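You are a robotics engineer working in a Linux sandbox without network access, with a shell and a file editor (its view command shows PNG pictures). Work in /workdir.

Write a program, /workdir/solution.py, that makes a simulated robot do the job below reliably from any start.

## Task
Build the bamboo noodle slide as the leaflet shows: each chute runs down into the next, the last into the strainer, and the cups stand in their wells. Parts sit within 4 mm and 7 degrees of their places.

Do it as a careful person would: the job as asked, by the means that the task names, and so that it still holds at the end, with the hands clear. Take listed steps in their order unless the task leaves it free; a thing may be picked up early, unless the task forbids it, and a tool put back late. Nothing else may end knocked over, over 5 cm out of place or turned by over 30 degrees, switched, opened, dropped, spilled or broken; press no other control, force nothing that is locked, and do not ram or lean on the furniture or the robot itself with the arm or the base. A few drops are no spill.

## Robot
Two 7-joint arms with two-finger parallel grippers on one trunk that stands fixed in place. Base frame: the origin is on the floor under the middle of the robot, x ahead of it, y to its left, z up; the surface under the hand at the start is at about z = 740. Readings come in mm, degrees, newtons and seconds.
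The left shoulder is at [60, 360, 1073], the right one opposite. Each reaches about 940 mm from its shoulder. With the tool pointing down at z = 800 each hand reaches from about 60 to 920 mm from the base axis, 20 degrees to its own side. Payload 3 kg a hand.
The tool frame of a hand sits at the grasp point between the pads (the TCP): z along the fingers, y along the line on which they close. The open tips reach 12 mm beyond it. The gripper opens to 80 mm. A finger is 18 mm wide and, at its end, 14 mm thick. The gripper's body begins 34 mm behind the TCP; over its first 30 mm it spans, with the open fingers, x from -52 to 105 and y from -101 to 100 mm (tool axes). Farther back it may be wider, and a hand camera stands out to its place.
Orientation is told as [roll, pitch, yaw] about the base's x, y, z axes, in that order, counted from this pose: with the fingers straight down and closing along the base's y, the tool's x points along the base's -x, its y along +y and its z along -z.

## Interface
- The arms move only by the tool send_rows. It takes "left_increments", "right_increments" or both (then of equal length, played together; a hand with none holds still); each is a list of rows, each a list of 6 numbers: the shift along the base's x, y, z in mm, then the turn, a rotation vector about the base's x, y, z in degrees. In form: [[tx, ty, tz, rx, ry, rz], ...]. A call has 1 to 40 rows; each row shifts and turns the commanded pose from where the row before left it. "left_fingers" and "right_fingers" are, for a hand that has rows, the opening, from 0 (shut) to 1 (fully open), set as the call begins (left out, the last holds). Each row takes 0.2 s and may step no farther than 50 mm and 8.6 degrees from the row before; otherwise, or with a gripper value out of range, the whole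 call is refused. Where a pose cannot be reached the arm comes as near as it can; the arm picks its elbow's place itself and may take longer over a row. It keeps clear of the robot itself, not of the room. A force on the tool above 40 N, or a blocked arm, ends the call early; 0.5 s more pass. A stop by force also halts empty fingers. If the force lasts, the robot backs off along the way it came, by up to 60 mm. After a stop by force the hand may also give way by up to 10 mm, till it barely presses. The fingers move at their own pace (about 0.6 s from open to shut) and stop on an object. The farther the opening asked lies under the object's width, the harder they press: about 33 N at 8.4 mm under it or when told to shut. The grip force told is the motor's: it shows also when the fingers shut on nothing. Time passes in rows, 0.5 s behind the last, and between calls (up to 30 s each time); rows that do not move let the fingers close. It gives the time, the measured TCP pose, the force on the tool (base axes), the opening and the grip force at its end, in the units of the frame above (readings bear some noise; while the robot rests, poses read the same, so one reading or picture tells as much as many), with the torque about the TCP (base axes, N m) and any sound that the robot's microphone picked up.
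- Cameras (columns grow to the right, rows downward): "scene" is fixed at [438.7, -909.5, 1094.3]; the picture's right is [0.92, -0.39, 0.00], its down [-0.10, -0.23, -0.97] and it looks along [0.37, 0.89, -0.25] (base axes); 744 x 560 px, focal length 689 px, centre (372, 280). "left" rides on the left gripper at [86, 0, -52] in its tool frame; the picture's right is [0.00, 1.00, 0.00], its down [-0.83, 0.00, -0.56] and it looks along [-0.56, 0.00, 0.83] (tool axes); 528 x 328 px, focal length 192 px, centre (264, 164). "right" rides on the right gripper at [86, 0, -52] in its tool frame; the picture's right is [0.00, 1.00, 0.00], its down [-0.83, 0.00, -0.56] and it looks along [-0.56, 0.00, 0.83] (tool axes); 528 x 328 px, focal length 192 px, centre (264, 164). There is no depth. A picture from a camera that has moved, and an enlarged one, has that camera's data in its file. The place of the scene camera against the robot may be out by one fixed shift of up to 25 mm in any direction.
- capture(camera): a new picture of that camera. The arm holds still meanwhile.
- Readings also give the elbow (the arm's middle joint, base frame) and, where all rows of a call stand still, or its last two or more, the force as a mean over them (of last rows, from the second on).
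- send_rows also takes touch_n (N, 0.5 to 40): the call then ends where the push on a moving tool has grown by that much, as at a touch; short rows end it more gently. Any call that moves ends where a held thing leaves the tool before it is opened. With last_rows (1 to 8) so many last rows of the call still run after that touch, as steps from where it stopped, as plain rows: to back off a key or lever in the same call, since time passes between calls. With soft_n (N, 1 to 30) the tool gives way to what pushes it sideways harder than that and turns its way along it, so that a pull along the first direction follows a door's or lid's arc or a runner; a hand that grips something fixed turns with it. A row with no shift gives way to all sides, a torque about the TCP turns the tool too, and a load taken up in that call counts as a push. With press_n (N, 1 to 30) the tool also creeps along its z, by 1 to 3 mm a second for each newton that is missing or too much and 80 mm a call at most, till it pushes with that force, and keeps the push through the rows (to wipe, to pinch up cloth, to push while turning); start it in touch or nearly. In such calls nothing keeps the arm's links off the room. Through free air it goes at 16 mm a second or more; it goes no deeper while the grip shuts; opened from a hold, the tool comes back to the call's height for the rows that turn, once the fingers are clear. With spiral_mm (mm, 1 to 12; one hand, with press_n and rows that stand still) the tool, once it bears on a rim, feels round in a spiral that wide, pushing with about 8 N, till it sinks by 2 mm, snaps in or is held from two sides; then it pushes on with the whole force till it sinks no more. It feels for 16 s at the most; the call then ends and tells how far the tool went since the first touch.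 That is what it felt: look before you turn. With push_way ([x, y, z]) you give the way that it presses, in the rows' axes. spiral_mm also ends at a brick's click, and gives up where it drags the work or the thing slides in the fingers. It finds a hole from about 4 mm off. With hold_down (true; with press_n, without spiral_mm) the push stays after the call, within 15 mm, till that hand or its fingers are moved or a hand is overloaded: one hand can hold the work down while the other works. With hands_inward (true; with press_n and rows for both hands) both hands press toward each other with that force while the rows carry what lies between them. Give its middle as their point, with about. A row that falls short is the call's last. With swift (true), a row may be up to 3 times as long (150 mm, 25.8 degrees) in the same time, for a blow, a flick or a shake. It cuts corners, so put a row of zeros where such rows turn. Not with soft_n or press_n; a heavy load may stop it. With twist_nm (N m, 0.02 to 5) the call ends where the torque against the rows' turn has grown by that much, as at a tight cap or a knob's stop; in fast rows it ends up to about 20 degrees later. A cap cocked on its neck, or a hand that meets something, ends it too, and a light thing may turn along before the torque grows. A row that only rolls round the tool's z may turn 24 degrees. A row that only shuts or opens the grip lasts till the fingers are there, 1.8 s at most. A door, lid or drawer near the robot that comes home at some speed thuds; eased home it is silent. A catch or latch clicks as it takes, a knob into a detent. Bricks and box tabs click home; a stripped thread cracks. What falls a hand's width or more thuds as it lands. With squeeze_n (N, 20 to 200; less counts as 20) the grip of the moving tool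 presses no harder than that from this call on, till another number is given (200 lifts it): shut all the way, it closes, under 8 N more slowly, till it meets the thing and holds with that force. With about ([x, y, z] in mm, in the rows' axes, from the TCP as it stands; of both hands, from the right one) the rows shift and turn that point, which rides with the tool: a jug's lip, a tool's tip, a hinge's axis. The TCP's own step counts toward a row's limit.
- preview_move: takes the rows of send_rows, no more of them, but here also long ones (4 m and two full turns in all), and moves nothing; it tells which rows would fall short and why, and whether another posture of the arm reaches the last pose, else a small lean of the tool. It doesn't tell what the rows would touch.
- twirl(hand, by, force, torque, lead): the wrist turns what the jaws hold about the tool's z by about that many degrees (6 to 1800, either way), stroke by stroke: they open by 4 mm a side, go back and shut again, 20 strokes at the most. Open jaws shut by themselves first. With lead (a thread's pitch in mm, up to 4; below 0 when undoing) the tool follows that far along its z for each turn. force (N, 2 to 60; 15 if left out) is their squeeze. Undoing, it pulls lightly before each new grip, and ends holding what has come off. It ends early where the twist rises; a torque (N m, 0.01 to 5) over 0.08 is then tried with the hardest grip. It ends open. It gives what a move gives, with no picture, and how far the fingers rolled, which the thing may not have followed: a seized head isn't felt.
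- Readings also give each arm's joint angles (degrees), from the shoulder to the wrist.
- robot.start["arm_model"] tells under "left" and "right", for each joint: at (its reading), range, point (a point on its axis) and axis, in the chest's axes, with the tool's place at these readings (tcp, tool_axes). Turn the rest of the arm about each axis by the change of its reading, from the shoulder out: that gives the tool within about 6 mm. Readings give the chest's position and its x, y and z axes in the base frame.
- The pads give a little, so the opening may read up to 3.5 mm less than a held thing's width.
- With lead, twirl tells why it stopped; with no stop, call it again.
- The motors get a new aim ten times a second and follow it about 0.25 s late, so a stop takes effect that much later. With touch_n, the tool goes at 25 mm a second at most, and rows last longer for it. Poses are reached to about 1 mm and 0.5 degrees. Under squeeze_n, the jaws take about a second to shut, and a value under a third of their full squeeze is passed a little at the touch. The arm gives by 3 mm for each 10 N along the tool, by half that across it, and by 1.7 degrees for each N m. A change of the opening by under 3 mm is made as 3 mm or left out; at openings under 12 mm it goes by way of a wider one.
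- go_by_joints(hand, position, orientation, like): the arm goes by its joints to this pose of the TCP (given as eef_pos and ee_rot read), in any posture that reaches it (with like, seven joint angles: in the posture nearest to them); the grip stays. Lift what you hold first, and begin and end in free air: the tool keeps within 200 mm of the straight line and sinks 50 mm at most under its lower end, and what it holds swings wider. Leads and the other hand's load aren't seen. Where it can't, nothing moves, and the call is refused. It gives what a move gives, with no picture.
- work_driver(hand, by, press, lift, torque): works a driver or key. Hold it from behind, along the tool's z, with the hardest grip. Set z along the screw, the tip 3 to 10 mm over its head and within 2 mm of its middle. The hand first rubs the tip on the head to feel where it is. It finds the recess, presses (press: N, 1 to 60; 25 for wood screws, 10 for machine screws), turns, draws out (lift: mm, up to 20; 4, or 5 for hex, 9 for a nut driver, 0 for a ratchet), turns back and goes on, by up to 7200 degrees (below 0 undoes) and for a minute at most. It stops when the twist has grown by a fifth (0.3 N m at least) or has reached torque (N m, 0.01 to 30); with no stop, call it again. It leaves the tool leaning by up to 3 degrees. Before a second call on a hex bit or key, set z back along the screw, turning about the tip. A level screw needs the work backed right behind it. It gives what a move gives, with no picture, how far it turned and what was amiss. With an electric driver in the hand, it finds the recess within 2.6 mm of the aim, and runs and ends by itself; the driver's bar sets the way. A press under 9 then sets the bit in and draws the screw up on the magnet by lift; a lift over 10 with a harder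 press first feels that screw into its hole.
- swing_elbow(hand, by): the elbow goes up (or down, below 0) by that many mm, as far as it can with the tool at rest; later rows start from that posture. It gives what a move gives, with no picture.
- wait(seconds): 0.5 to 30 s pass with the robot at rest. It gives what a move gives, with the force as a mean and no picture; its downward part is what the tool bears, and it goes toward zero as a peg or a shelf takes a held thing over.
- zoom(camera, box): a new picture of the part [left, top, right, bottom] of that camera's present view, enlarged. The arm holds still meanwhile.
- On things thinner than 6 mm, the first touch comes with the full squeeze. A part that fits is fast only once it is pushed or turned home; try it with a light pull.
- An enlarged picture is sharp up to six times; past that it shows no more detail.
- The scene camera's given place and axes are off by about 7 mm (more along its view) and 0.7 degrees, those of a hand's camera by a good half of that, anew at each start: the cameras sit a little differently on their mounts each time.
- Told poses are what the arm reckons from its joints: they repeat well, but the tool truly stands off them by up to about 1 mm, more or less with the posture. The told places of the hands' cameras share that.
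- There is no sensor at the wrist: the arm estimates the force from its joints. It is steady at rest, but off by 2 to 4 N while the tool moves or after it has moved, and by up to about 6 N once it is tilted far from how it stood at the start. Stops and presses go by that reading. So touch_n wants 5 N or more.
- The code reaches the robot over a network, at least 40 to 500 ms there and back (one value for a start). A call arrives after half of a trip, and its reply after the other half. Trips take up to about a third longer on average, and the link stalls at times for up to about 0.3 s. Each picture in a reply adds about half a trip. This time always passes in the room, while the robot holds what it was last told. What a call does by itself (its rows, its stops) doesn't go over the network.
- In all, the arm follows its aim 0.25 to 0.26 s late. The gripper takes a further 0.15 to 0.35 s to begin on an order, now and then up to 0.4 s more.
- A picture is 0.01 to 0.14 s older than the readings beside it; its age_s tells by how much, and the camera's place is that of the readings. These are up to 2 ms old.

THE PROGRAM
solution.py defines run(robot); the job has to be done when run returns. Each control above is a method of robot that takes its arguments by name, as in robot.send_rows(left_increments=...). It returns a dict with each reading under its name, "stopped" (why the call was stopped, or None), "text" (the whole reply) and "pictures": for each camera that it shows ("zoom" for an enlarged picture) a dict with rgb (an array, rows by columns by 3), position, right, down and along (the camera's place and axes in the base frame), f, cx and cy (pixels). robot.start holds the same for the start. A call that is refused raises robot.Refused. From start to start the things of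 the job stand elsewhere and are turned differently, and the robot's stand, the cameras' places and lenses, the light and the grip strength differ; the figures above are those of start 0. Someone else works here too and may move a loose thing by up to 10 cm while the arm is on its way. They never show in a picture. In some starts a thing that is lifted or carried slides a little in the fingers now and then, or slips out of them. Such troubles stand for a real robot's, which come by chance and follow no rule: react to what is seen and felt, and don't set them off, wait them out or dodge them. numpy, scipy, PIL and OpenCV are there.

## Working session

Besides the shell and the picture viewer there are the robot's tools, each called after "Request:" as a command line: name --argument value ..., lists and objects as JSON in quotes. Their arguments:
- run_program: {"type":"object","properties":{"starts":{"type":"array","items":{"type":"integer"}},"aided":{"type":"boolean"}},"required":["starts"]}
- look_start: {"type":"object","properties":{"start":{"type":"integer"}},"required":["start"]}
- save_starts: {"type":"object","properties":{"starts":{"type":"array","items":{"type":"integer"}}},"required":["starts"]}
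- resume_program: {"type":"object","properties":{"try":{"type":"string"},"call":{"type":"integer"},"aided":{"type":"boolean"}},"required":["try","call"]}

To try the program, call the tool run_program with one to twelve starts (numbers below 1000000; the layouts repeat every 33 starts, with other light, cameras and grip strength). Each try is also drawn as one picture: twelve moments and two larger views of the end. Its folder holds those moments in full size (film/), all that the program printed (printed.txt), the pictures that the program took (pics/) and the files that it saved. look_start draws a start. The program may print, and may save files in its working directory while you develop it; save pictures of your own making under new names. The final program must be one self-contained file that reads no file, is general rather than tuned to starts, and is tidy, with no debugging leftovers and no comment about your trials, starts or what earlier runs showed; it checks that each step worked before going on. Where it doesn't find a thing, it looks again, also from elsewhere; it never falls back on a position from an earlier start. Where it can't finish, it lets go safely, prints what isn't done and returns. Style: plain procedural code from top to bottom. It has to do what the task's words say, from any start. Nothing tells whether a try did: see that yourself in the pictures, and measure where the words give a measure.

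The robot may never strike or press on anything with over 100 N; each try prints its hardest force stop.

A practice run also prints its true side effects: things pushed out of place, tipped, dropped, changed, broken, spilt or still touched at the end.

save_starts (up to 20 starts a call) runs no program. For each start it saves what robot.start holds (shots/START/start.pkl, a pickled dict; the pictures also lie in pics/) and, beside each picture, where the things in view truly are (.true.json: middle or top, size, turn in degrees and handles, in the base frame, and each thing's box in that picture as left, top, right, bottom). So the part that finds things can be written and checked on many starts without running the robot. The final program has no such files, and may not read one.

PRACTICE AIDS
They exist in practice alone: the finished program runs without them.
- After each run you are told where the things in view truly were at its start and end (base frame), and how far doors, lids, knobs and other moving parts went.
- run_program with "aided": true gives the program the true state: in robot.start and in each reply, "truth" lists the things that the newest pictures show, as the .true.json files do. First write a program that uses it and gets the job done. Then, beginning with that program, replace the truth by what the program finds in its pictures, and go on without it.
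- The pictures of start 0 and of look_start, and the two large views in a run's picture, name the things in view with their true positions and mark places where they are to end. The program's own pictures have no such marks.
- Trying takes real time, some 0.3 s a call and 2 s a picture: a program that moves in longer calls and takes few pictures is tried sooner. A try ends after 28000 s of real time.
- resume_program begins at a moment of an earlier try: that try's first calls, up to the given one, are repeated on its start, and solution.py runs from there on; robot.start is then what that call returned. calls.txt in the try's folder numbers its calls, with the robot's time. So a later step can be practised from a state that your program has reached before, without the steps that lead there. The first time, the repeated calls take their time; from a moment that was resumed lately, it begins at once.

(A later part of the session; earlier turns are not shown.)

```bash
cd /workdir && cat -n src/e_act.py | sed -n 1,370p
```

```text
     1	
     2	
     3	# ---------------------------------------------------------------- moving
     4	
     5	PARKING = {hand: tool_of(np.array([660, 510 * SIDE[hand], 1075, 0, -25, -80.0 * SIDE[hand]])) for hand in HANDS}
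     6	EASY_JOINTS = [-15, 15, 0, 100, 0, 60, -100]
     7	
     8	
     9	def other_hand(hand):
    10	    return HANDS[hand == "left"]
    11	
    12	
    13	def tool_now(hand):
    14	    reading = world["reading"]
    15	    axes = Rotation.from_euler("xyz", reading[hand + "_ee_rot"], degrees=True).as_matrix()
    16	    return frame(reading[hand + "_eef_pos"], axes @ DOWN)
    17	
    18	
    19	def opening_now(hand):
    20	    return world["reading"][hand + "_opening"]
    21	
    22	
    23	def is_near(pose, other, shift, angle):
    24	    off = difference(pose, other)
    25	    return np.linalg.norm(off[:3]) < shift and np.linalg.norm(off[3:]) < angle
    26	
    27	
    28	def is_at(hand, tool, shift, angle):
    29	    return is_near(tool_now(hand), tool, shift, angle)
    30	
    31	
    32	def send(hand, poses, **options):
    33	    """Leads the commanded pose through the given poses, a row each; False if something stopped it."""
    34	    for first in range(0, len(poses), 40):
    35	        chain = [world["aims"][hand]] + poses[first:first + 40]
    36	        rows = [difference(after, before).tolist() for before, after in zip(chain, chain[1:])]
    37	        world["reading"] = world["robot"].send_rows(**{hand + "_increments": rows}, **options)
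    38	        world["aims"][hand] = chain[-1]
    39	        if world["reading"]["stopped"]:
    40	            start, way = chain[1][:3, 3], unit(chain[-1][:3, 3] - chain[1][:3, 3])
    41	            on_line = frame(start + way * (way @ (tool_now(hand)[:3, 3] - start)), chain[-1][:3, :3])
    42	            world["aims"][hand] = on_line if "touch_n" in options else tool_now(hand)
    43	            world["doubt"] |= "touch_n" not in options
    44	            break
    45	    if not is_at(hand, world["aims"][hand], 3.5, 2):
    46	        world["aims"][hand] = tool_now(hand)
    47	    return not world["reading"]["stopped"]
    48	
    49	
    50	def poses_between(a, b, pace):
    51	    turning = np.linalg.norm(b[3:5] - a[3:5]) + abs(b[5] - a[5])
    52	    count = max(1, int(np.ceil(max(np.linalg.norm(b[:3] - a[:3]) / pace, turning / min(7.5, pace / 3)))))
    53	    return [tool_of(a + (b - a) * k / count) for k in range(1, count + 1)]
    54	
    55	
    56	def glide(hand, tool, pace=15.0, **options):
    57	    """A short straight move."""
    58	    a, b = numbers_of(hand, world["aims"][hand]), numbers_of(hand, tool)
    59	    b[5] = a[5] + (b[5] - a[5] + 180) % 360 - 180
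    60	    return send(hand, poses_between(a, b, pace) + [tool] * ("touch_n" not in options), **options)
    61	
    62	
    63	def feel_to(hand, start, end, point, pace, touch):
    64	    """Goes to start and from there to end by touch, making up for what a point of the tool was off at start."""
    65	    if not glide(hand, start) or not (is_at(hand, start, 2.5, 2) or glide(hand, start) and is_at(hand, start, 4, 2)):
    66	        return False
    67	    off = carry(start, point) - carry(tool_now(hand), point)
    68	    off *= np.linalg.norm(off) > 0.6
    69	    count = int(np.linalg.norm(end[:3, 3] - start[:3, 3]) / pace) + 1
    70	    poses = [shifted(start, off + (end[:3, 3] - start[:3, 3]) * k / count) for k in range(count + 1)]
    71	    return send(hand, poses, touch_n=touch)
    72	
    73	
    74	def set_fingers(hand, opening):
    75	    if abs(opening - opening_now(hand)) > 1.5:
    76	        send(hand, [world["aims"][hand]], **{hand + "_fingers": opening / 80})
    77	
    78	
    79	def follow(hand, path, pace):
    80	    """Runs along the waypoints, resting a moment at each so that no corner is cut."""
    81	    tool = tool_of(path[-1])
    82	    poses = [pose for a, b in zip(path, path[1:]) for pose in poses_between(a, b, pace) + [tool_of(b)] * 2]
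    83	    if not send(hand, poses or [tool]):
    84	        return False
    85	    return is_at(hand, tool, 3.5, 2) or is_at(hand, tool, 15, 6) and glide(hand, tool) and is_at(hand, tool, 3.5, 2)
    86	
    87	
    88	def travel(hand, tool):
    89	    """Takes the empty hand to a pose by a free path, the slower the tighter that is."""
    90	    path, margin = route(hand, world["aims"][hand], tool, opening_now(hand), surroundings())
    91	    return path is not None and follow(hand, path, 18 if margin < 10 else 38)
    92	
    93	
    94	def climb(hand):
    95	    """Takes the hand straight up, above anything that may stand where it is not known to."""
    96	    here = world["aims"][hand]
    97	    for back in (0, 40, 80):
    98	        above = raised(backed(here, back), max(0, 1040 - backed(here, back)[2, 3]))
    99	        if strain(hand, above) < np.inf and room(hand, above, opening_now(hand), surroundings()) > 10:
   100	            return travel(hand, above)
   101	    return False
   102	
   103	
   104	def is_contorted(hand):
   105	    joints = world["reading"][hand + "_joint angles"]
   106	    return max(abs(joints[0]), abs(joints[2])) > 70 or abs(joints[4]) > 100
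   107	
   108	
   109	def park(hand):
   110	    """Takes an arm back to its own side, from where its camera watches the board."""
   111	    if not is_at(hand, PARKING[hand], 10, 10) and not travel(hand, PARKING[hand]):
   112	        if not (climb(hand) and travel(hand, PARKING[hand])):
   113	            return False
   114	    set_fingers(hand, 80)
   115	    if is_contorted(hand):
   116	        robot, reading = world["robot"], world["reading"]
   117	        try:
   118	            world["reading"] = robot.go_by_joints(hand=hand, position=reading[hand + "_eef_pos"],
   119	                                                  orientation=reading[hand + "_ee_rot"], like=EASY_JOINTS)
   120	            world["aims"][hand] = tool_now(hand)
   121	        except robot.Refused:
   122	            pass
   123	    return True
   124	
   125	
   126	# ---------------------------------------------------------------- looking
   127	
   128	SHAKE = np.array([0.3, 0.3, 0.3, 0.05, 0.05, 0.05])
   129	MOUNT = np.array([5, 5, 8, 0.5, 0.5, 0.5])
   130	STANDING = np.array([4, 4, 0.6, 0.15, 0.15, 6])
   131	ANYHOW = np.array([5, 5, 2, 3, 3, 6])
   132	TABLE = (545, 1100, -560, 630)
   133	LOOKOUTS = dict(left=[(700, 330, 1070, 0, 0, 0), (590, 90, 1070, 0, 0, 35),
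   134	                      (720, 290, 1080, -4, -14, -75), (750, 200, 1070, 0, 30, -180)],
   135	                right=[(600, -110, 1030, 0, 0, -25), (640, -330, 1040, 0, 0, 0),
   136	                       (700, -330, 1030, 0, 0, 80), (750, -220, 1020, 0, 30, 180)])
   137	
   138	
   139	def look(hand, *subjects, whole=True):
   140	    """A whole picture from the hand's camera, and an enlarged one of each set of points."""
   141	    robot, shake, camera = world["robot"], np.zeros(6), world["cameras"][hand]
   142	    replies = [robot.capture(camera=hand)] if whole else []
   143	    for points in subjects:
   144	        pixels, _, inside = project(dict(camera, told=tool_now(hand) @ camera["told"]), points)
   145	        if inside.sum() >= 3:
   146	            low, high = pixels[inside].min(0) - 5, pixels[inside].max(0) + 5
   147	            half = camera["size"] * np.clip(((high - low) / camera["size"]).max(), 1 / 6, 1) / 2
   148	            middle = np.clip((low + high) / 2, half, camera["size"] - half)
   149	            if half[0] < 0.42 * camera["size"][0] or not whole:
   150	                replies.append(robot.zoom(camera=hand, box=np.r_[middle - half, middle + half].tolist()))
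   151	    other = other_hand(hand)
   152	    blinds = [(tool_now(hand), body) for body in fingers_at(opening_now(hand)) + [PALM]]
   153	    blinds += [(tool_now(other), body) for body in fingers_at(opening_now(other)) + HAND]
   154	    return [view_of(next(iter(reply["pictures"].values())), camera["mount"], shake, blinds) for reply in replies]
   155	
   156	
   157	def wide_ones(views):
   158	    return [view for view in views if view["f"] < 1.1 * min(other["f"] for other in views)]
   159	
   160	
   161	def assembly():
   162	    """The board and what is built on it, as one group to fit."""
   163	    built = [thing for thing in present() if thing["step"] is not None]
   164	    return built, frame(world["board"]["pose"][:3, 3]), np.array([3, 3, 0.7, 0.1, 0.1, 1])
   165	
   166	
   167	def nearest_like(goal, thing):
   168	    """Of the poses that are as good as the goal for this part, the one turned most like the part."""
   169	    symmetry = MODELS[thing["kind"]]["symmetry"] or 0.001
   170	    return goal @ upright(0, 0, 0, symmetry * round(yaw_of(inverse(goal) @ thing["pose"]) / symmetry))
   171	
   172	
   173	def turn_by_sign(thing, views, loyalty):
   174	    """Finds on which side the spout has its pipe, or at which end a fallen post has its peg."""
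   175	    height, others = POSTS.get(thing["kind"], PEG) - PEG, [other for other in present() if other is not thing]
   176	    turns, beyond = [upright(0, 0, 0, yaw) for yaw in range(0, 360, 5)], (0, 27)
   177	    if height:
   178	        ends = (np.eye(4), frame((0, 0, height), turn((180, 0, 0))))
   179	        turns, beyond = [end @ upright(0, 0, 0, yaw) for end in ends for yaw in range(0, 90, 15)], (2, height + 1)
   180	
   181	    def evidence(motion):
   182	        trial = dict(thing, pose=thing["pose"] @ motion)
   183	        share, count = support(trial, views, others, 1.2, True, beyond)
   184	        sunk = skin_of(trial)[:, 2].min() < skin_of(thing)[:, 2].min() - 5
   185	        return (share - 0.35) * count + 160 * loyalty * (motion is turns[0]) - 100 * sunk
   186	
   187	    thing["pose"] = thing["pose"] @ max(turns, key=evidence)
   188	
   189	
   190	def fit_loose(thing, views, loyalty=0.0):
   191	    """Fits a loose thing. A standing post is also fitted by the way its square peg is turned, and keeps to
   192	    the known turn unless another fits better by more than the loyalty. Other round things keep theirs,
   193	    or when they lie are counted as lying on their x axis."""
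   194	    before, others = thing["pose"], [other for other in present() if other is not thing]
   195	    group = [thing], frame(middle_of(thing)), STANDING if is_standing(thing) else ANYHOW
   196	    adjust([group], views, others, (4, 3, 2, 1.5, 1, 1))
   197	    if thing["kind"] == "spout" or thing["kind"] in POSTS and lean_of(before) > 30 and not loyalty:
   198	        turn_by_sign(thing, views, loyalty)
   199	        adjust([group], views, others, (3, 2, 1.5, 1, 1))
   200	    pose, symmetry = thing["pose"], MODELS[thing["kind"]]["symmetry"]
   201	    if symmetry < 360 and abs(pose[2, 2]) < 0.8:
   202	        thing["pose"] = pose @ upright(0, 0, 0, np.degrees(np.arctan2(-pose[2, 1], -pose[2, 0])))
   203	    elif symmetry == 0:
   204	        thing["pose"] = nearest_like(pose, dict(thing, pose=before))
   205	    elif symmetry == 90:
   206	        trials = []
   207	        for yaw in range(0, 90, 15):
   208	            trial = dict(thing, pose=pose @ upright(0, 0, 0, yaw))
   209	            adjust([([trial], frame(pose[:3, 3]), np.array([0.3, 0.3, 0.2, 0.03, 0.03, 10]))], views, others,
   210	                   (1.5, 1.2, 1, 0.8, 0.6, 0.5))
   211	            trials.append((support(trial, views, others, 0.3, True)[0] + loyalty * (yaw == 0), trial["pose"]))
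   212	        thing["pose"] = nearest_like(max(trials, key=lambda entry: entry[0])[1], dict(thing, pose=before))
   213	
   214	
   215	def is_borne_out(thing, views):
   216	    share, count = support(thing, views, present())
   217	    return share > 0.45 and count > 30
   218	
   219	
   220	def check_seat(name, thing, views):
   221	    """Whether the pictures show the part sitting in its place; if so, it has fulfilled that step."""
   222	    thing.update(step=None, pose=nearest_like(seat_of(name), thing))
   223	    adjust([([thing], frame(thing["pose"][:3, 3]), np.array([2, 2, 2, 1, 1, 2])), assembly()], views, present(),
   224	           (4, 3, 2, 1.5, 1, 1))
   225	    if is_borne_out(thing, views) and is_near(thing["pose"], nearest_like(seat_of(name), thing), 3, 5):
   226	        thing["step"] = name
   227	    return thing["step"] == name
   228	
   229	
   230	def is_gone(thing, view):
   231	    """Whether a picture that shows the thing's place well fails to show the thing. What is built needs more proof."""
   232	    distance = np.linalg.norm(middle_of(thing) - lens_of(view)[:3, 3])
   233	    others, within = [other for other in present() if other is not thing], max(1.6, distance / 200)
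   234	    share, count = support(thing, [view], others, within)
   235	    if distance > 2.2 * view["f"] or count < (80 if thing["step"] else 40) or share > 0.5:
   236	        return False
   237	    trial = dict(thing)
   238	    adjust([([trial], frame(middle_of(thing)), np.array([2, 2, 2, 0.3, 0.3, 0.5]))], [view], others, (4, 3, 2))
   239	    return max(share, support(trial, [view], others, within)[0]) < (0.28 if thing["step"] else 0.38)
   240	
   241	
   242	def check_map(views):
   243	    """Marks the things in plain view as lost if they are not where they were. True if all is as it was."""
   244	    unchanged = True
   245	    for thing in present():
   246	        covered = thing["step"] in STEPS and (borne_by(thing) or world["board"]["lost"])
   247	        exempt = covered or thing["kind"] == "leaflet" or "hold" in thing or has_fallen(thing)
   248	        if not exempt and any(is_gone(thing, view) for view in views[:1 if thing["step"] is None else None]):
   249	            thing["lost"], unchanged = True, False
   250	    return unchanged
   251	
   252	
   253	def lay_board(pose):
   254	    """Puts the board flat on the table at this pose, with all that is built on it."""
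   255	    before, flat = world["board"]["pose"], upright(*pose[:2, 3], world["table"], yaw_of(pose))
   256	    for thing in world["things"]:
   257	        if thing["step"] in STEPS:
   258	            thing["pose"] = flat @ np.linalg.inv(before) @ thing["pose"]
   259	    world["board"].update(pose=flat, step="board", lost=False)
   260	
   261	
   262	# ---------------------------------------------------------------- finding
   263	
   264	def places_in(area, pitch=6):
   265	    """A grid on the table, or on the board where that is known to lie."""
   266	    low, high = np.maximum(area[::2], TABLE[::2]), np.minimum(area[1::2], TABLE[1::2])
   267	    places = block(np.arange(low[0], high[0], pitch), np.arange(low[1], high[1], pitch), [world["table"]])
   268	    if pitch < 10:
   269	        places[:, 2] += BOARD_TOP * over_board(places)
   270	    return places.reshape(-1, 3)
   271	
   272	
   273	def area_round(place, reach):
   274	    return place[0] - reach, place[0] + reach, place[1] - reach, place[1] + reach
   275	
   276	
   277	def overlaps(thing, others):
   278	    """Whether the thing would stand where one of the others is."""
   279	    points = [carry(other["pose"], MODELS[other["kind"]]["skin"] * (scale, scale, 1))
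   280	              for other in others for scale in ((1, 0.7) if other["kind"] in PARTS else (1,))]
   281	    return gap([(thing["pose"], body) for body in MODELS[thing["kind"]]["solids"]], cloud(points), False) < -4
   282	
   283	
   284	def find_board(views, calibrating=False):
   285	    """Finds the board. When calibrating, it is first found in each picture by itself, and the fit gives
   286	    the height of the table and the errors of the cameras' mounts too."""
   287	    wides, mounts = wide_ones(views), [camera["mount"] for camera in world["cameras"].values()] * calibrating
   288	    for attempt, basis in enumerate([wides] + [[view] for view in wides] * calibrating):
   289	        for values in mounts + [view["shake"] for view in views]:
   290	            values[:] = 0
   291	        for pose, _ in standing_guesses("board", places_in((600, 1000, -300, 300), 16), basis, world["table"], 3)[:1]:
   292	            trial, pivot = new_thing("board", pose), frame(pose[:3, 3])
   293	            for view in wides * calibrating:
   294	                leeway = np.array([12, 12, 12, 0.5, 0.5, 1.5])
   295	                alone = polish("board", pose, pivot, leeway, [view], world["table"], (10, 7, 5, 3, 2, 1.5), 1000)[0]
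   296	                view["shake"][:3] = pose[:3, 3] - alone[:3, 3]
   297	            adjust([([trial], pivot, np.array([20, 20, 0.4, 0.01, 0.01, 5]))], views, [],
   298	                   (5, 5, 5, 4, 4, 3, 3, 2, 1.5, 1, 1), SHAKE, MOUNT if calibrating else None)
   299	            shares = [support(trial, [view for view in views if view["mount"] is mount], [])[0] for mount in mounts]
   300	            if min(shares) > 0.78 - 0.02 * attempt if calibrating else support(trial, views, [])[0] > 0.4:
   301	                world["table"] = trial["pose"][2, 3] if calibrating else world["table"]
   302	                lay_board(trial["pose"])
   303	                return True
   304	    return False
   305	
   306	
   307	def strangeness(views, area):
   308	    """Points over the area, and how well the pictures agree that something is there which is not on the map.
   309	    What the map explains is blanked out of these pictures for the searches that follow."""
   310	    for view in views:
   311	        clues_of(view, world["table"])["free"] = uncovered(view, bodies_of(present())[1:])
   312	    places = np.vstack([places_in(area, 9) + (0, 0, height) for height in (12, 30, 48, 70)])
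   313	    poses = np.tile(np.eye(4), (len(places), 1, 1))
   314	    poses[:, :3, 3] = places
   315	    return places, likeness(spots(block((-4, 4), (-4, 4), [0]), STRANGE), poses, views, world["table"])
   316	
   317	
   318	def next_lead(views, hand, seen):
   319	    """The place on this hand's side that is most worth a close look, apart from those seen, or None."""
   320	    places, scores = strangeness(views, TABLE)
   321	    open_ = (scores > 0.6) & (SIDE[hand] * places[:, 1] > -150) & (cdist(places, seen + [(0, 0, 0)]).min(1) > 90)
   322	    best = np.argsort(-scores * open_)[:min(open_.sum(), 2500)]
   323	    places, weights = places[best], (scores[best] - 0.55) ** 2
   324	    if len(places) < 5:
   325	        return None
   326	    apart, away = cdist(places, places), cdist(places, [middle_of(thing) for thing in missing()]).min(1)
   327	    heart = ((apart < 30) @ weights * np.exp(-away / 300)).argmax()
   328	    return np.average(places, 0, weights * (apart[heart] < 100) * (apart < 30)[apart[heart] < 45].any(0))
   329	
   330	
   331	def suspects(views, area, fallen):
   332	    """Poses in the area that lost things may have, each with its merit, the best first. A thing that has been
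   333	    handled is only sought when fallen poses are sought too."""
   334	    wides, table, found = wide_ones(views), world["table"], []
   335	    places, scores = strangeness(wides, area)
   336	    strange = places[(scores > max(0.5, scores.max(initial=0) - 0.2)) & fallen]
   337	    for kind in sorted({thing["kind"] for thing in missing() if fallen or thing["moves"] + thing["tries"] < 2} - {"board"}):
   338	        places = places_in(area, 6 if kind in PARTS else 16)
   339	        standing = standing_guesses(kind, places, wides, table, 2 * PARTS.get(kind, 1) + 4)
   340	        lying = fallen_guesses(kind, strange, wides, table) if len(strange) and kind in PARTS else []
   341	        for k, (pose, score) in enumerate(standing + lying):
   342	            trial, stands = new_thing(kind, pose), k < len(standing)
   343	            if score > 0.4:
   344	                leeway = STANDING * (2, 2, 0.1, 0.1, 0.1, 1) if stands else 2 * ANYHOW
   345	                adjust([([trial], frame(middle_of(trial)), leeway)], wides, present(),
   346	                       (3, 2, 1.5, 1.5) if stands else (6, 5, 4, 3, 3, 2, 2, 1.5, 1.5))
   347	                score = merits(kind, trial["pose"][None], wides, table, 1, True)[0] - 0.6 if fallen else score
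   348	                share, count = support(trial, wides, present(), 1.0 if kind in PARTS else 1.5)
   349	                if not overlaps(trial, present()):
   350	                    found.append((score + share * count / (count + 30) + POSTS.get(kind, 0) / 1500, trial))
   351	    return sorted(found, key=lambda entry: -entry[0])
   352	
   353	
   354	def restore(trial):
   355	    """Puts a lost thing of this kind back on the map."""
   356	    lost = [thing for thing in missing() if thing["kind"] == trial["kind"]]
   357	    thing = min(lost, key=lambda thing: np.linalg.norm(middle_of(thing) - middle_of(trial)))
   358	    thing.update(pose=trial["pose"], step=trial["step"], lost=False, sought=False)
   359	
   360	
   361	def is_wanted(kind):
   362	    return any(thing["kind"] == kind for thing in missing())
   363	
   364	
   365	def identify(views, area, fallen):
   366	    """Looks in the pictures for the lost things, first in their places on the board, then in the area."""
   367	    if world["board"]["lost"] and not find_board(views):
   368	        return
   369	    for name, step in STEPS.items():
   370	        if is_wanted(step["kind"]) and is_done(step["base"]) and not is_done(name):
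```

```bash
cd /workdir && cat -n src/e_act.py | sed -n 371,725p
```

```text
   371	            trial = new_thing(step["kind"], seat_of(name))
   372	            if likeness(MODELS[step["kind"]]["spots"], trial["pose"][None], wide_ones(views), world["table"]) > 0.25:
   373	                if check_seat(name, trial, views):
   374	                    restore(trial)
   375	    taken = []
   376	    for merit, trial in suspects(views, area, fallen):
   377	        if merit > 0.95 and is_wanted(trial["kind"]) and not overlaps(trial, taken):
   378	            if trial["kind"] in PARTS:
   379	                fit_loose(trial, views)
   380	            if trial["kind"] not in PARTS or is_borne_out(trial, views):
   381	                restore(trial)
   382	                taken.append(trial)
   383	
   384	
   385	def lookout(hand, numbers, *subjects):
   386	    """Takes pictures from a standpoint over the table, raised as far as it takes to be clear."""
   387	    for rise in range(0, 240, 30):
   388	        tool = tool_of(np.array(numbers, float) + (-rise / 2, 0, rise, 0, 0, 0))
   389	        if strain(hand, tool) < np.inf and room(hand, tool, 80, surroundings()) >= AMPLE:
   390	            if travel(hand, tool):
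   391	                set_fingers(hand, 80)
   392	                return look(hand, *subjects)
   393	            break
   394	    return []
   395	
   396	
   397	def examine(hand, place, distant):
   398	    """Looks at a place closely from three sides and identifies what is there. Distant views make up for missing sides."""
   399	    camera, views, spins = world["cameras"][hand]["told"], [], []
   400	    for distance, lean, spin in block((250, 310, 390), (15, -10, -30), (0, -60, -120, -180, 50)):
   401	        axes = tool_of(np.array([0, 0, 0, 0, lean, spin * SIDE[hand]]))[:3, :3]
   402	        tool = frame(place - axes @ carry(camera, (0, 0, distance)), axes)
   403	        if len(spins) < 3 and spin not in spins and tool[2, 3] > 900 and strain(hand, tool) < 2:
   404	            in_sight = not hidden(place[None] + (0, 0, 15), (tool @ camera)[:3, 3], bodies_of(present())).any()
   405	            if in_sight and room(hand, tool, 80, surroundings()) >= AMPLE and travel(hand, tool):
   406	                views += look(hand, place + drum(70, -20, 70, 40))
   407	                spins.append(spin)
   408	    if views:
   409	        check_map(views[:1])
   410	        identify(views + distant * (len(spins) < 3), area_round(place, 130), True)
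   411	
   412	
   413	def survey():
   414	    """Finds the board, calibrates the hand cameras on it, and finds the parts and the leaflet."""
   415	    views = []
   416	    middle, sides = block((680, 880), (-190, 170), [760]), block((700, 960), (170, 420), (780, 930))
   417	    park("right")
   418	    for hand in HANDS:
   419	        for numbers in LOOKOUTS[hand]:
   420	            views += lookout(hand, numbers, *([middle, sides] if hand == "left" else [middle]))
   421	        park(hand)
   422	    if not views or not find_board(views, True):
   423	        return False
   424	    identify(views, TABLE, False)
   425	    return True
   426	
   427	
   428	def search(first):
   429	    """Checks the map and looks over the whole table for lost things, beginning with the given hand."""
   430	    views, world["doubt"] = [], False
   431	    climb(first)
   432	    for hand in (first, other_hand(first)):
   433	        for numbers in LOOKOUTS[hand][::-1]:
   434	            fresh = lookout(hand, numbers)
   435	            if fresh:
   436	                adjust([assembly()], fresh, present(), (3, 2, 1), SHAKE)
   437	                check_map(fresh)
   438	                views += fresh
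   439	            if len(views) > 1:
   440	                identify(views, TABLE, False)
   441	                if not missing():
   442	                    return
   443	        seen = []
   444	        while views and missing() and not world["board"]["lost"] and len(seen) < 3 + len(missing()):
   445	            seen.append(next_lead(views, hand, seen))
   446	            if seen[-1] is None:
   447	                break
   448	            examine(hand, seen[-1], views)
   449	        if not missing():
   450	            return
   451	        park(hand)
   452	
   453	
   454	# ---------------------------------------------------------------- taking and placing
   455	
   456	CLASPED = np.array([2.0, 0.7, 2.0, 1.0, 3.0, 1.0])
   457	PINCHED = np.array([2.0, 1.0, 2.0, 3.0, 4.0, 4.0])
   458	NUDGES = [(0, 0, 0), (0, 0, 0), (0, 0, 4), (0, 0, -4), (-2, 0, 0), (2, 0, 0), (0, 2, 0), (0, -2, 0)]
   459	
   460	
   461	def is_holding(hand):
   462	    """Whether the fingers stand as they did when they had just taken the part."""
   463	    return abs(opening_now(hand) - world["width"]) < 1.5 + 0.05 * world["width"]
   464	
   465	
   466	def approach(move):
   467	    """Comes to the part in two stages, looking at it and at its neighbours each time. False if they have changed."""
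   468	    hand, thing, grip = move["hand"], move["thing"], move["grip"]
   469	    standoff, views = backed(thing["pose"] @ grip["tool"], STANDOFF), []
   470	    rises = (max(90, 990 - standoff[2, 3]), 90, 60, 130, 180)
   471	    overviews = [raised(backed(standoff, back), rise) for rise in rises for back in (0, 40)]
   472	    overviews = [tool for tool in overviews if strain(hand, tool) < np.inf and room(hand, tool, 70, surroundings()) > 8]
   473	    for tool in overviews[:1] + [None]:
   474	        if not views and not overviews:
   475	            set_fingers(hand, grip["opening"])
   476	        if not travel(hand, backed(thing["pose"] @ grip["tool"], STANDOFF) if tool is None else tool):
   477	            thing["failed"].append((hand, grip))
   478	            return False
   479	        set_fingers(hand, grip["opening"])
   480	        fresh, expected = look(hand, skin_of(thing)), thing["pose"]
   481	        views += fresh
   482	        fit_loose(thing, views, 0.05)
   483	        share, count = support(thing, fresh, present())
   484	        if share < 0.4 and count > 30 or tool is None and not is_borne_out(thing, views):
   485	            thing.update(pose=expected, lost=True)
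   486	        if not check_map(fresh) or thing["lost"]:
   487	            identify(fresh, area_round(middle_of(thing), 250), False)
   488	            return False
   489	    return True
   490	
   491	
   492	def carrying_path(move, start, hold):
   493	    """Waypoints from a tool pose to where the part, held in this way, hovers over its goal, or None."""
   494	    hand, thing, end = move["hand"], move["thing"], raised(move["goal"], LIFT) @ inverse(hold)
   495	    path = route(hand, start, end, move["grip"]["width"], surroundings(thing), (thing["kind"], hold))[0]
   496	    return path and path + [path[-1] - (0, 0, LIFT - HOVER, 0, 0, 0)]
   497	
   498	
   499	def take(move):
   500	    """Goes to the part, plans its way, grips it and lifts it clear. Gives that way, or None."""
   501	    hand, thing, grip = move["hand"], move["thing"], move["grip"]
   502	    if not approach(move):
   503	        return None
   504	    tool, points = thing["pose"] @ grip["tool"], surroundings(thing)
   505	    lift = way_out(thing["kind"], thing["pose"], points)
   506	    is_free = lift is not None and all(room(hand, shifted(tool, way), grip["opening"], points) > 1 for way in (0, lift))
   507	    path = is_free and strain(hand, tool, 718) < np.inf and carrying_path(move, shifted(tool, lift), inverse(grip["tool"]))
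   508	    if path and (is_at(hand, backed(tool, STANDOFF), 4, 4) or travel(hand, backed(tool, STANDOFF))):
   509	        if feel_to(hand, backed(tool, STANDOFF - 12), tool, (0, 0, 0), 5, 9) and is_at(hand, tool, 3, 2):
   510	            set_fingers(hand, 0)
   511	            if abs(opening_now(hand) - grip["width"]) < max(2.2, 0.12 * grip["width"]):
   512	                thing["hold"], world["width"] = inverse(tool_now(hand)) @ thing["pose"], opening_now(hand)
   513	                thing.update(step=None, moves=thing["moves"] + 1)
   514	                return path if glide(hand, shifted(tool, lift), 8) else None
   515	            set_fingers(hand, grip["opening"])
   516	        glide(hand, backed(tool, STANDOFF), 9)
   517	    thing["failed"].append((hand, grip))
   518	    return None
   519	
   520	
   521	def sweep(move):
   522	    """Sets the open fingers astride the part and rolls or slides it clear."""
   523	    hand, thing = move["hand"], move["thing"]
   524	    if approach(move):
   525	        tool = thing["pose"] @ move["grip"]["tool"]
   526	        if feel_to(hand, backed(tool, STANDOFF - 12), tool, (0, 0, 0), 5, 9):
   527	            glide(hand, shifted(tool, move["sweep"]), 3, touch_n=8)
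   528	        glide(hand, backed(world["aims"][hand], STANDOFF), 6)
   529	        thing.update(pose=move["goal"], moves=thing["moves"] + 1, lost=True)
   530	
   531	
   532	def fit_held(groups, views):
   533	    """Fits the held part, which is the first group, and the rest. If that fits poorly, the part may have
   534	    slid down or round in the fingers. Gives the share of its edges that are borne out."""
   535	    (thing,), tool, leeway = groups[0]
   536	    spans, expected = (3, 3, 2, 1.5, 1, 1, 0.7, 0.7), thing["pose"]
   537	    others = [other for other in present() if other is not thing]
   538	    adjust(groups, views, others, spans, SHAKE)
   539	    best = support(thing, views, others)[0] + 0.05
   540	    if best < 0.72:
   541	        down, sliding = unit(tool[2, 1] * tool[:3, 1] - (0, 0, 1)), leeway * (3, 1, 4, 2, 3, 2)
   542	        guesses = [shifted(expected, depth * down) for depth in range(4, 30, 4)]
   543	        guesses.append(polish(thing["kind"], expected, tool, sliding, views[:1], world["table"], (6, 5, 3, 2, 1.5, 1), 1500)[0])
   544	        for trial in (dict(thing, pose=guess) for guess in guesses):
   545	            adjust([([trial], tool, 1.5 * leeway)], views, others, spans[:6])
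   546	            merit = support(trial, views, others)[0] - np.linalg.norm(difference(trial["pose"], expected)) / 120
   547	            if merit > best:
   548	                best, thing["pose"] = merit, trial["pose"]
   549	        adjust(groups, views, others, spans[3:], SHAKE)
   550	    return support(thing, views, others)[0]
   551	
   552	
   553	def measure_held(move):
   554	    """Measures how the part sits in the fingers, and in the same pictures where the assembly is."""
   555	    hand, thing = move["hand"], move["thing"]
   556	    tool = tool_now(hand)
   557	    thing["pose"] = tool @ thing["hold"]
   558	    views = look(hand, carry(thing["pose"], drum(45, -HOVER, 45, 0)) if move["step"] else skin_of(thing))
   559	    groups = [([thing], tool, PINCHED if move["grip"]["width"] < 10 else CLASPED)] + ([assembly()] if move["step"] else [])
   560	    if move["step"] and MODELS[thing["kind"]]["symmetry"]:
   561	        views += look(other_hand(hand), carry(thing["pose"], drum(70, -60, 70, 60)), whole=False)
   562	    share = fit_held(groups, views)
   563	    check_map(views[:1])
   564	    unshake = views[0]["told"] @ inverse(nudged(views[0]["told"], views[0]["shake"]))
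   565	    for member in (member for group in groups for member in group[0]):
   566	        member["pose"] = unshake @ member["pose"]
   567	    thing["hold"] = inverse(tool) @ thing["pose"]
   568	    return share > 0.35
   569	
   570	
   571	def line_up(move, offset):
   572	    """Brings the held part over its goal by sight. Gives the tool's pose with the part at home, or None."""
   573	    hand, thing, name = move["hand"], move["thing"], move["step"]
   574	    for _ in range(4):
   575	        if not is_holding(hand) or not measure_held(move) and name or name and not is_done(STEPS[name]["base"]):
   576	            return None
   577	        goal = nearest_like(seat_of(name), thing) if name else move["goal"]
   578	        tool = nudged(goal, np.r_[offset[:2], 0, 0, 0, offset[2]]) @ inverse(thing["hold"])
   579	        if strain(hand, tool, 718) == np.inf or room(hand, tool, opening_now(hand), surroundings(thing)) < 0:
   580	            return None
   581	        if is_at(hand, raised(tool, HOVER), 5, 1.8 + abs(offset[2])):
   582	            break
   583	        glide(hand, raised(tool, HOVER), 8)
   584	    return tool
   585	
   586	
   587	def put(move, path):
   588	    """Carries the held part over its goal, lines it up and lowers it by touch. True if it went home."""
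   589	    hand, thing = move["hand"], move["thing"]
   590	    if not path or not follow(hand, path, 20):
   591	        return False
   592	    for offset in NUDGES if move["step"] else NUDGES[:2]:
   593	        tool = line_up(move, offset)
   594	        if tool is None:
   595	            return False
   596	        feel_to(hand, raised(tool, PEG + 5), raised(tool, -4), thing["hold"][:3, 3], 2.2, 7)
   597	        if not is_holding(hand):
   598	            return False
   599	        if tool_now(hand)[2, 3] - tool[2, 3] < 3.5:
   600	            return True
   601	        glide(hand, raised(tool, HOVER), 6)
   602	    return False
   603	
   604	
   605	def set_down(move, origin):
   606	    """Puts a part that cannot be placed as it is held back on the table; failing that, where it came from."""
   607	    hand, thing, tried = move["hand"], move["thing"], 0
   608	    spots_ = ([origin] if is_standing(dict(pose=origin)) else []) + free_spots(thing)[:200]
   609	    yaws = range(0, 360, 45) if MODELS[thing["kind"]]["symmetry"] < 360 else [0]
   610	    for goal in (spot @ upright(0, 0, 0, yaw) for spot in spots_ for yaw in yaws):
   611	        if tried < 4 and is_holding(hand):
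   612	            if access(hand, goal @ inverse(thing["hold"]), move["grip"]["opening"], surroundings(thing)) < 5:
   613	                tried, aside = tried + 1, dict(move, goal=goal, step=None)
   614	                if put(aside, carrying_path(aside, world["aims"][hand], thing["hold"])):
   615	                    return True
   616	    path = is_holding(hand) and carrying_path(dict(move, goal=origin), world["aims"][hand], inverse(move["grip"]["tool"]))
   617	    if path:
   618	        follow(hand, path, 20)
   619	    return False
   620	
   621	
   622	def lower_until_borne(move):
   623	    """Lowers whatever the fingers still hold until something bears it, as far as the hand has room."""
   624	    hand, points, depth = move["hand"], surroundings(move["thing"]), 0
   625	    while depth < 300 and room(hand, raised(world["aims"][hand], -depth - 4), move["grip"]["opening"], points) > 2:
   626	        depth += 4
   627	    glide(hand, raised(world["aims"][hand], -depth), 4, touch_n=6)
   628	
   629	
   630	def carry_out(move):
   631	    """Makes one move: takes a part, puts it into its place or onto the table, lets go and looks at it."""
   632	    hand, thing, step = move["hand"], move["thing"], move["step"]
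   633	    path = take(move)
   634	    if "hold" not in thing:
   635	        return
   636	    origin = thing["pose"]
   637	    is_down = put(move, path)
   638	    if not is_down and is_holding(hand):
   639	        thing["failed"].append((hand, move["grip"]))
   640	        is_down, step = set_down(move, origin), None
   641	    if not is_down and opening_now(hand) > 1.5:
   642	        lower_until_borne(move)
   643	    thing["pose"] = tool_now(hand) @ thing.pop("hold")
   644	    if opening_now(hand) > 1.5:
   645	        set_fingers(hand, move["grip"]["opening"])
   646	        glide(hand, backed(world["aims"][hand], STANDOFF), 9)
   647	    if is_down:
   648	        views = look(hand, skin_of(thing))
   649	        if step:
   650	            thing["lost"] = not check_seat(step, thing, views)
   651	        else:
   652	            fit_loose(thing, views, 0.05)
   653	            thing["lost"] = not is_borne_out(thing, views)
   654	        check_map(views)
   655	    else:
   656	        thing.update(pose=raised(thing["pose"], world["table"] - skin_of(thing)[:, 2].min()), lost=True)
   657	        world["doubt"] = True
   658	
   659	
   660	def build(may_skip):
   661	    """Makes move after move, looking for whatever gets lost on the way, until none is left to make."""
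   662	    while sum(thing["tries"] for thing in world["things"]) < TRIES_IN_ALL:
   663	        if world["doubt"] or any(not thing["sought"] for thing in missing()):
   664	            search(world["hand"])
   665	            for thing in missing():
   666	                thing["sought"] = True
   667	        if world["board"]["lost"]:
   668	            return
   669	        lay_board(world["board"]["pose"])
   670	        move = next_move(may_skip)
   671	        if move is None:
   672	            return
   673	        world["hand"] = move["hand"]
   674	        move["thing"]["tries"] += 1
   675	        park(other_hand(move["hand"]))
   676	        if is_contorted(move["hand"]):
   677	            park(move["hand"])
   678	        if "sweep" in move:
   679	            sweep(move)
   680	        else:
   681	            carry_out(move)
   682	
   683	
   684	def inspect():
   685	    """Takes both hands away and checks the slide from both sides."""
   686	    for hand in HANDS:
   687	        park(hand)
   688	    for hand in HANDS if not world["board"]["lost"] else ():
   689	        views = look(hand, np.vstack([skin_of(thing) for thing in assembly()[0]]), whole=False)
   690	        if views:
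   691	            adjust([assembly()], views, present(), (4, 3, 2, 1.5, 1), SHAKE)
   692	            check_map(views)
   693	
   694	
   695	def begin(robot):
   696	    """Sets up an empty map, learns where the cameras sit on the hands, and raises the hands."""
   697	    chest, board = np.array(robot.start["chest position"]), new_thing("board", np.eye(4), True)
   698	    things = [new_thing(kind, np.eye(4), True) for kind, count in dict(PARTS, leaflet=1).items() for _ in range(count)]
   699	    world.update(robot=robot, reading=robot.start, things=[board] + things, board=board, table=740.0, doubt=False,
   700	                 shoulders={hand: chest + robot.start["arm_model"][hand]["point"][0] for hand in HANDS},
   701	                 cameras={}, aims={}, hand="left", width=0.0)
   702	    for hand in HANDS:
   703	        camera = view_of(robot.start["pictures"][hand], np.zeros(6), np.zeros(6), [])
   704	        world["cameras"][hand] = dict(camera, told=inverse(tool_now(hand)) @ camera["told"])
   705	        world["aims"][hand] = tool_now(hand)
   706	    for hand in HANDS:
   707	        glide(hand, raised(world["aims"][hand], max(0, 1090 - world["aims"][hand][2, 3])), 30)
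   708	
   709	
   710	def run(robot):
   711	    begin(robot)
   712	    if survey() or survey():
   713	        for may_skip in (False, False, False, True):
   714	            build(may_skip)
   715	            inspect()
   716	            if all(is_done(name) for name in STEPS):
   717	                break
   718	            for thing in world["things"]:
   719	                thing.update(lost=thing["lost"] or has_fallen(thing), sought=False)
   720	    undone = [name for name in STEPS if not is_done(name)]
   721	    print("Not done: " + ", ".join(undone) if undone else "The noodle slide is built.")
```

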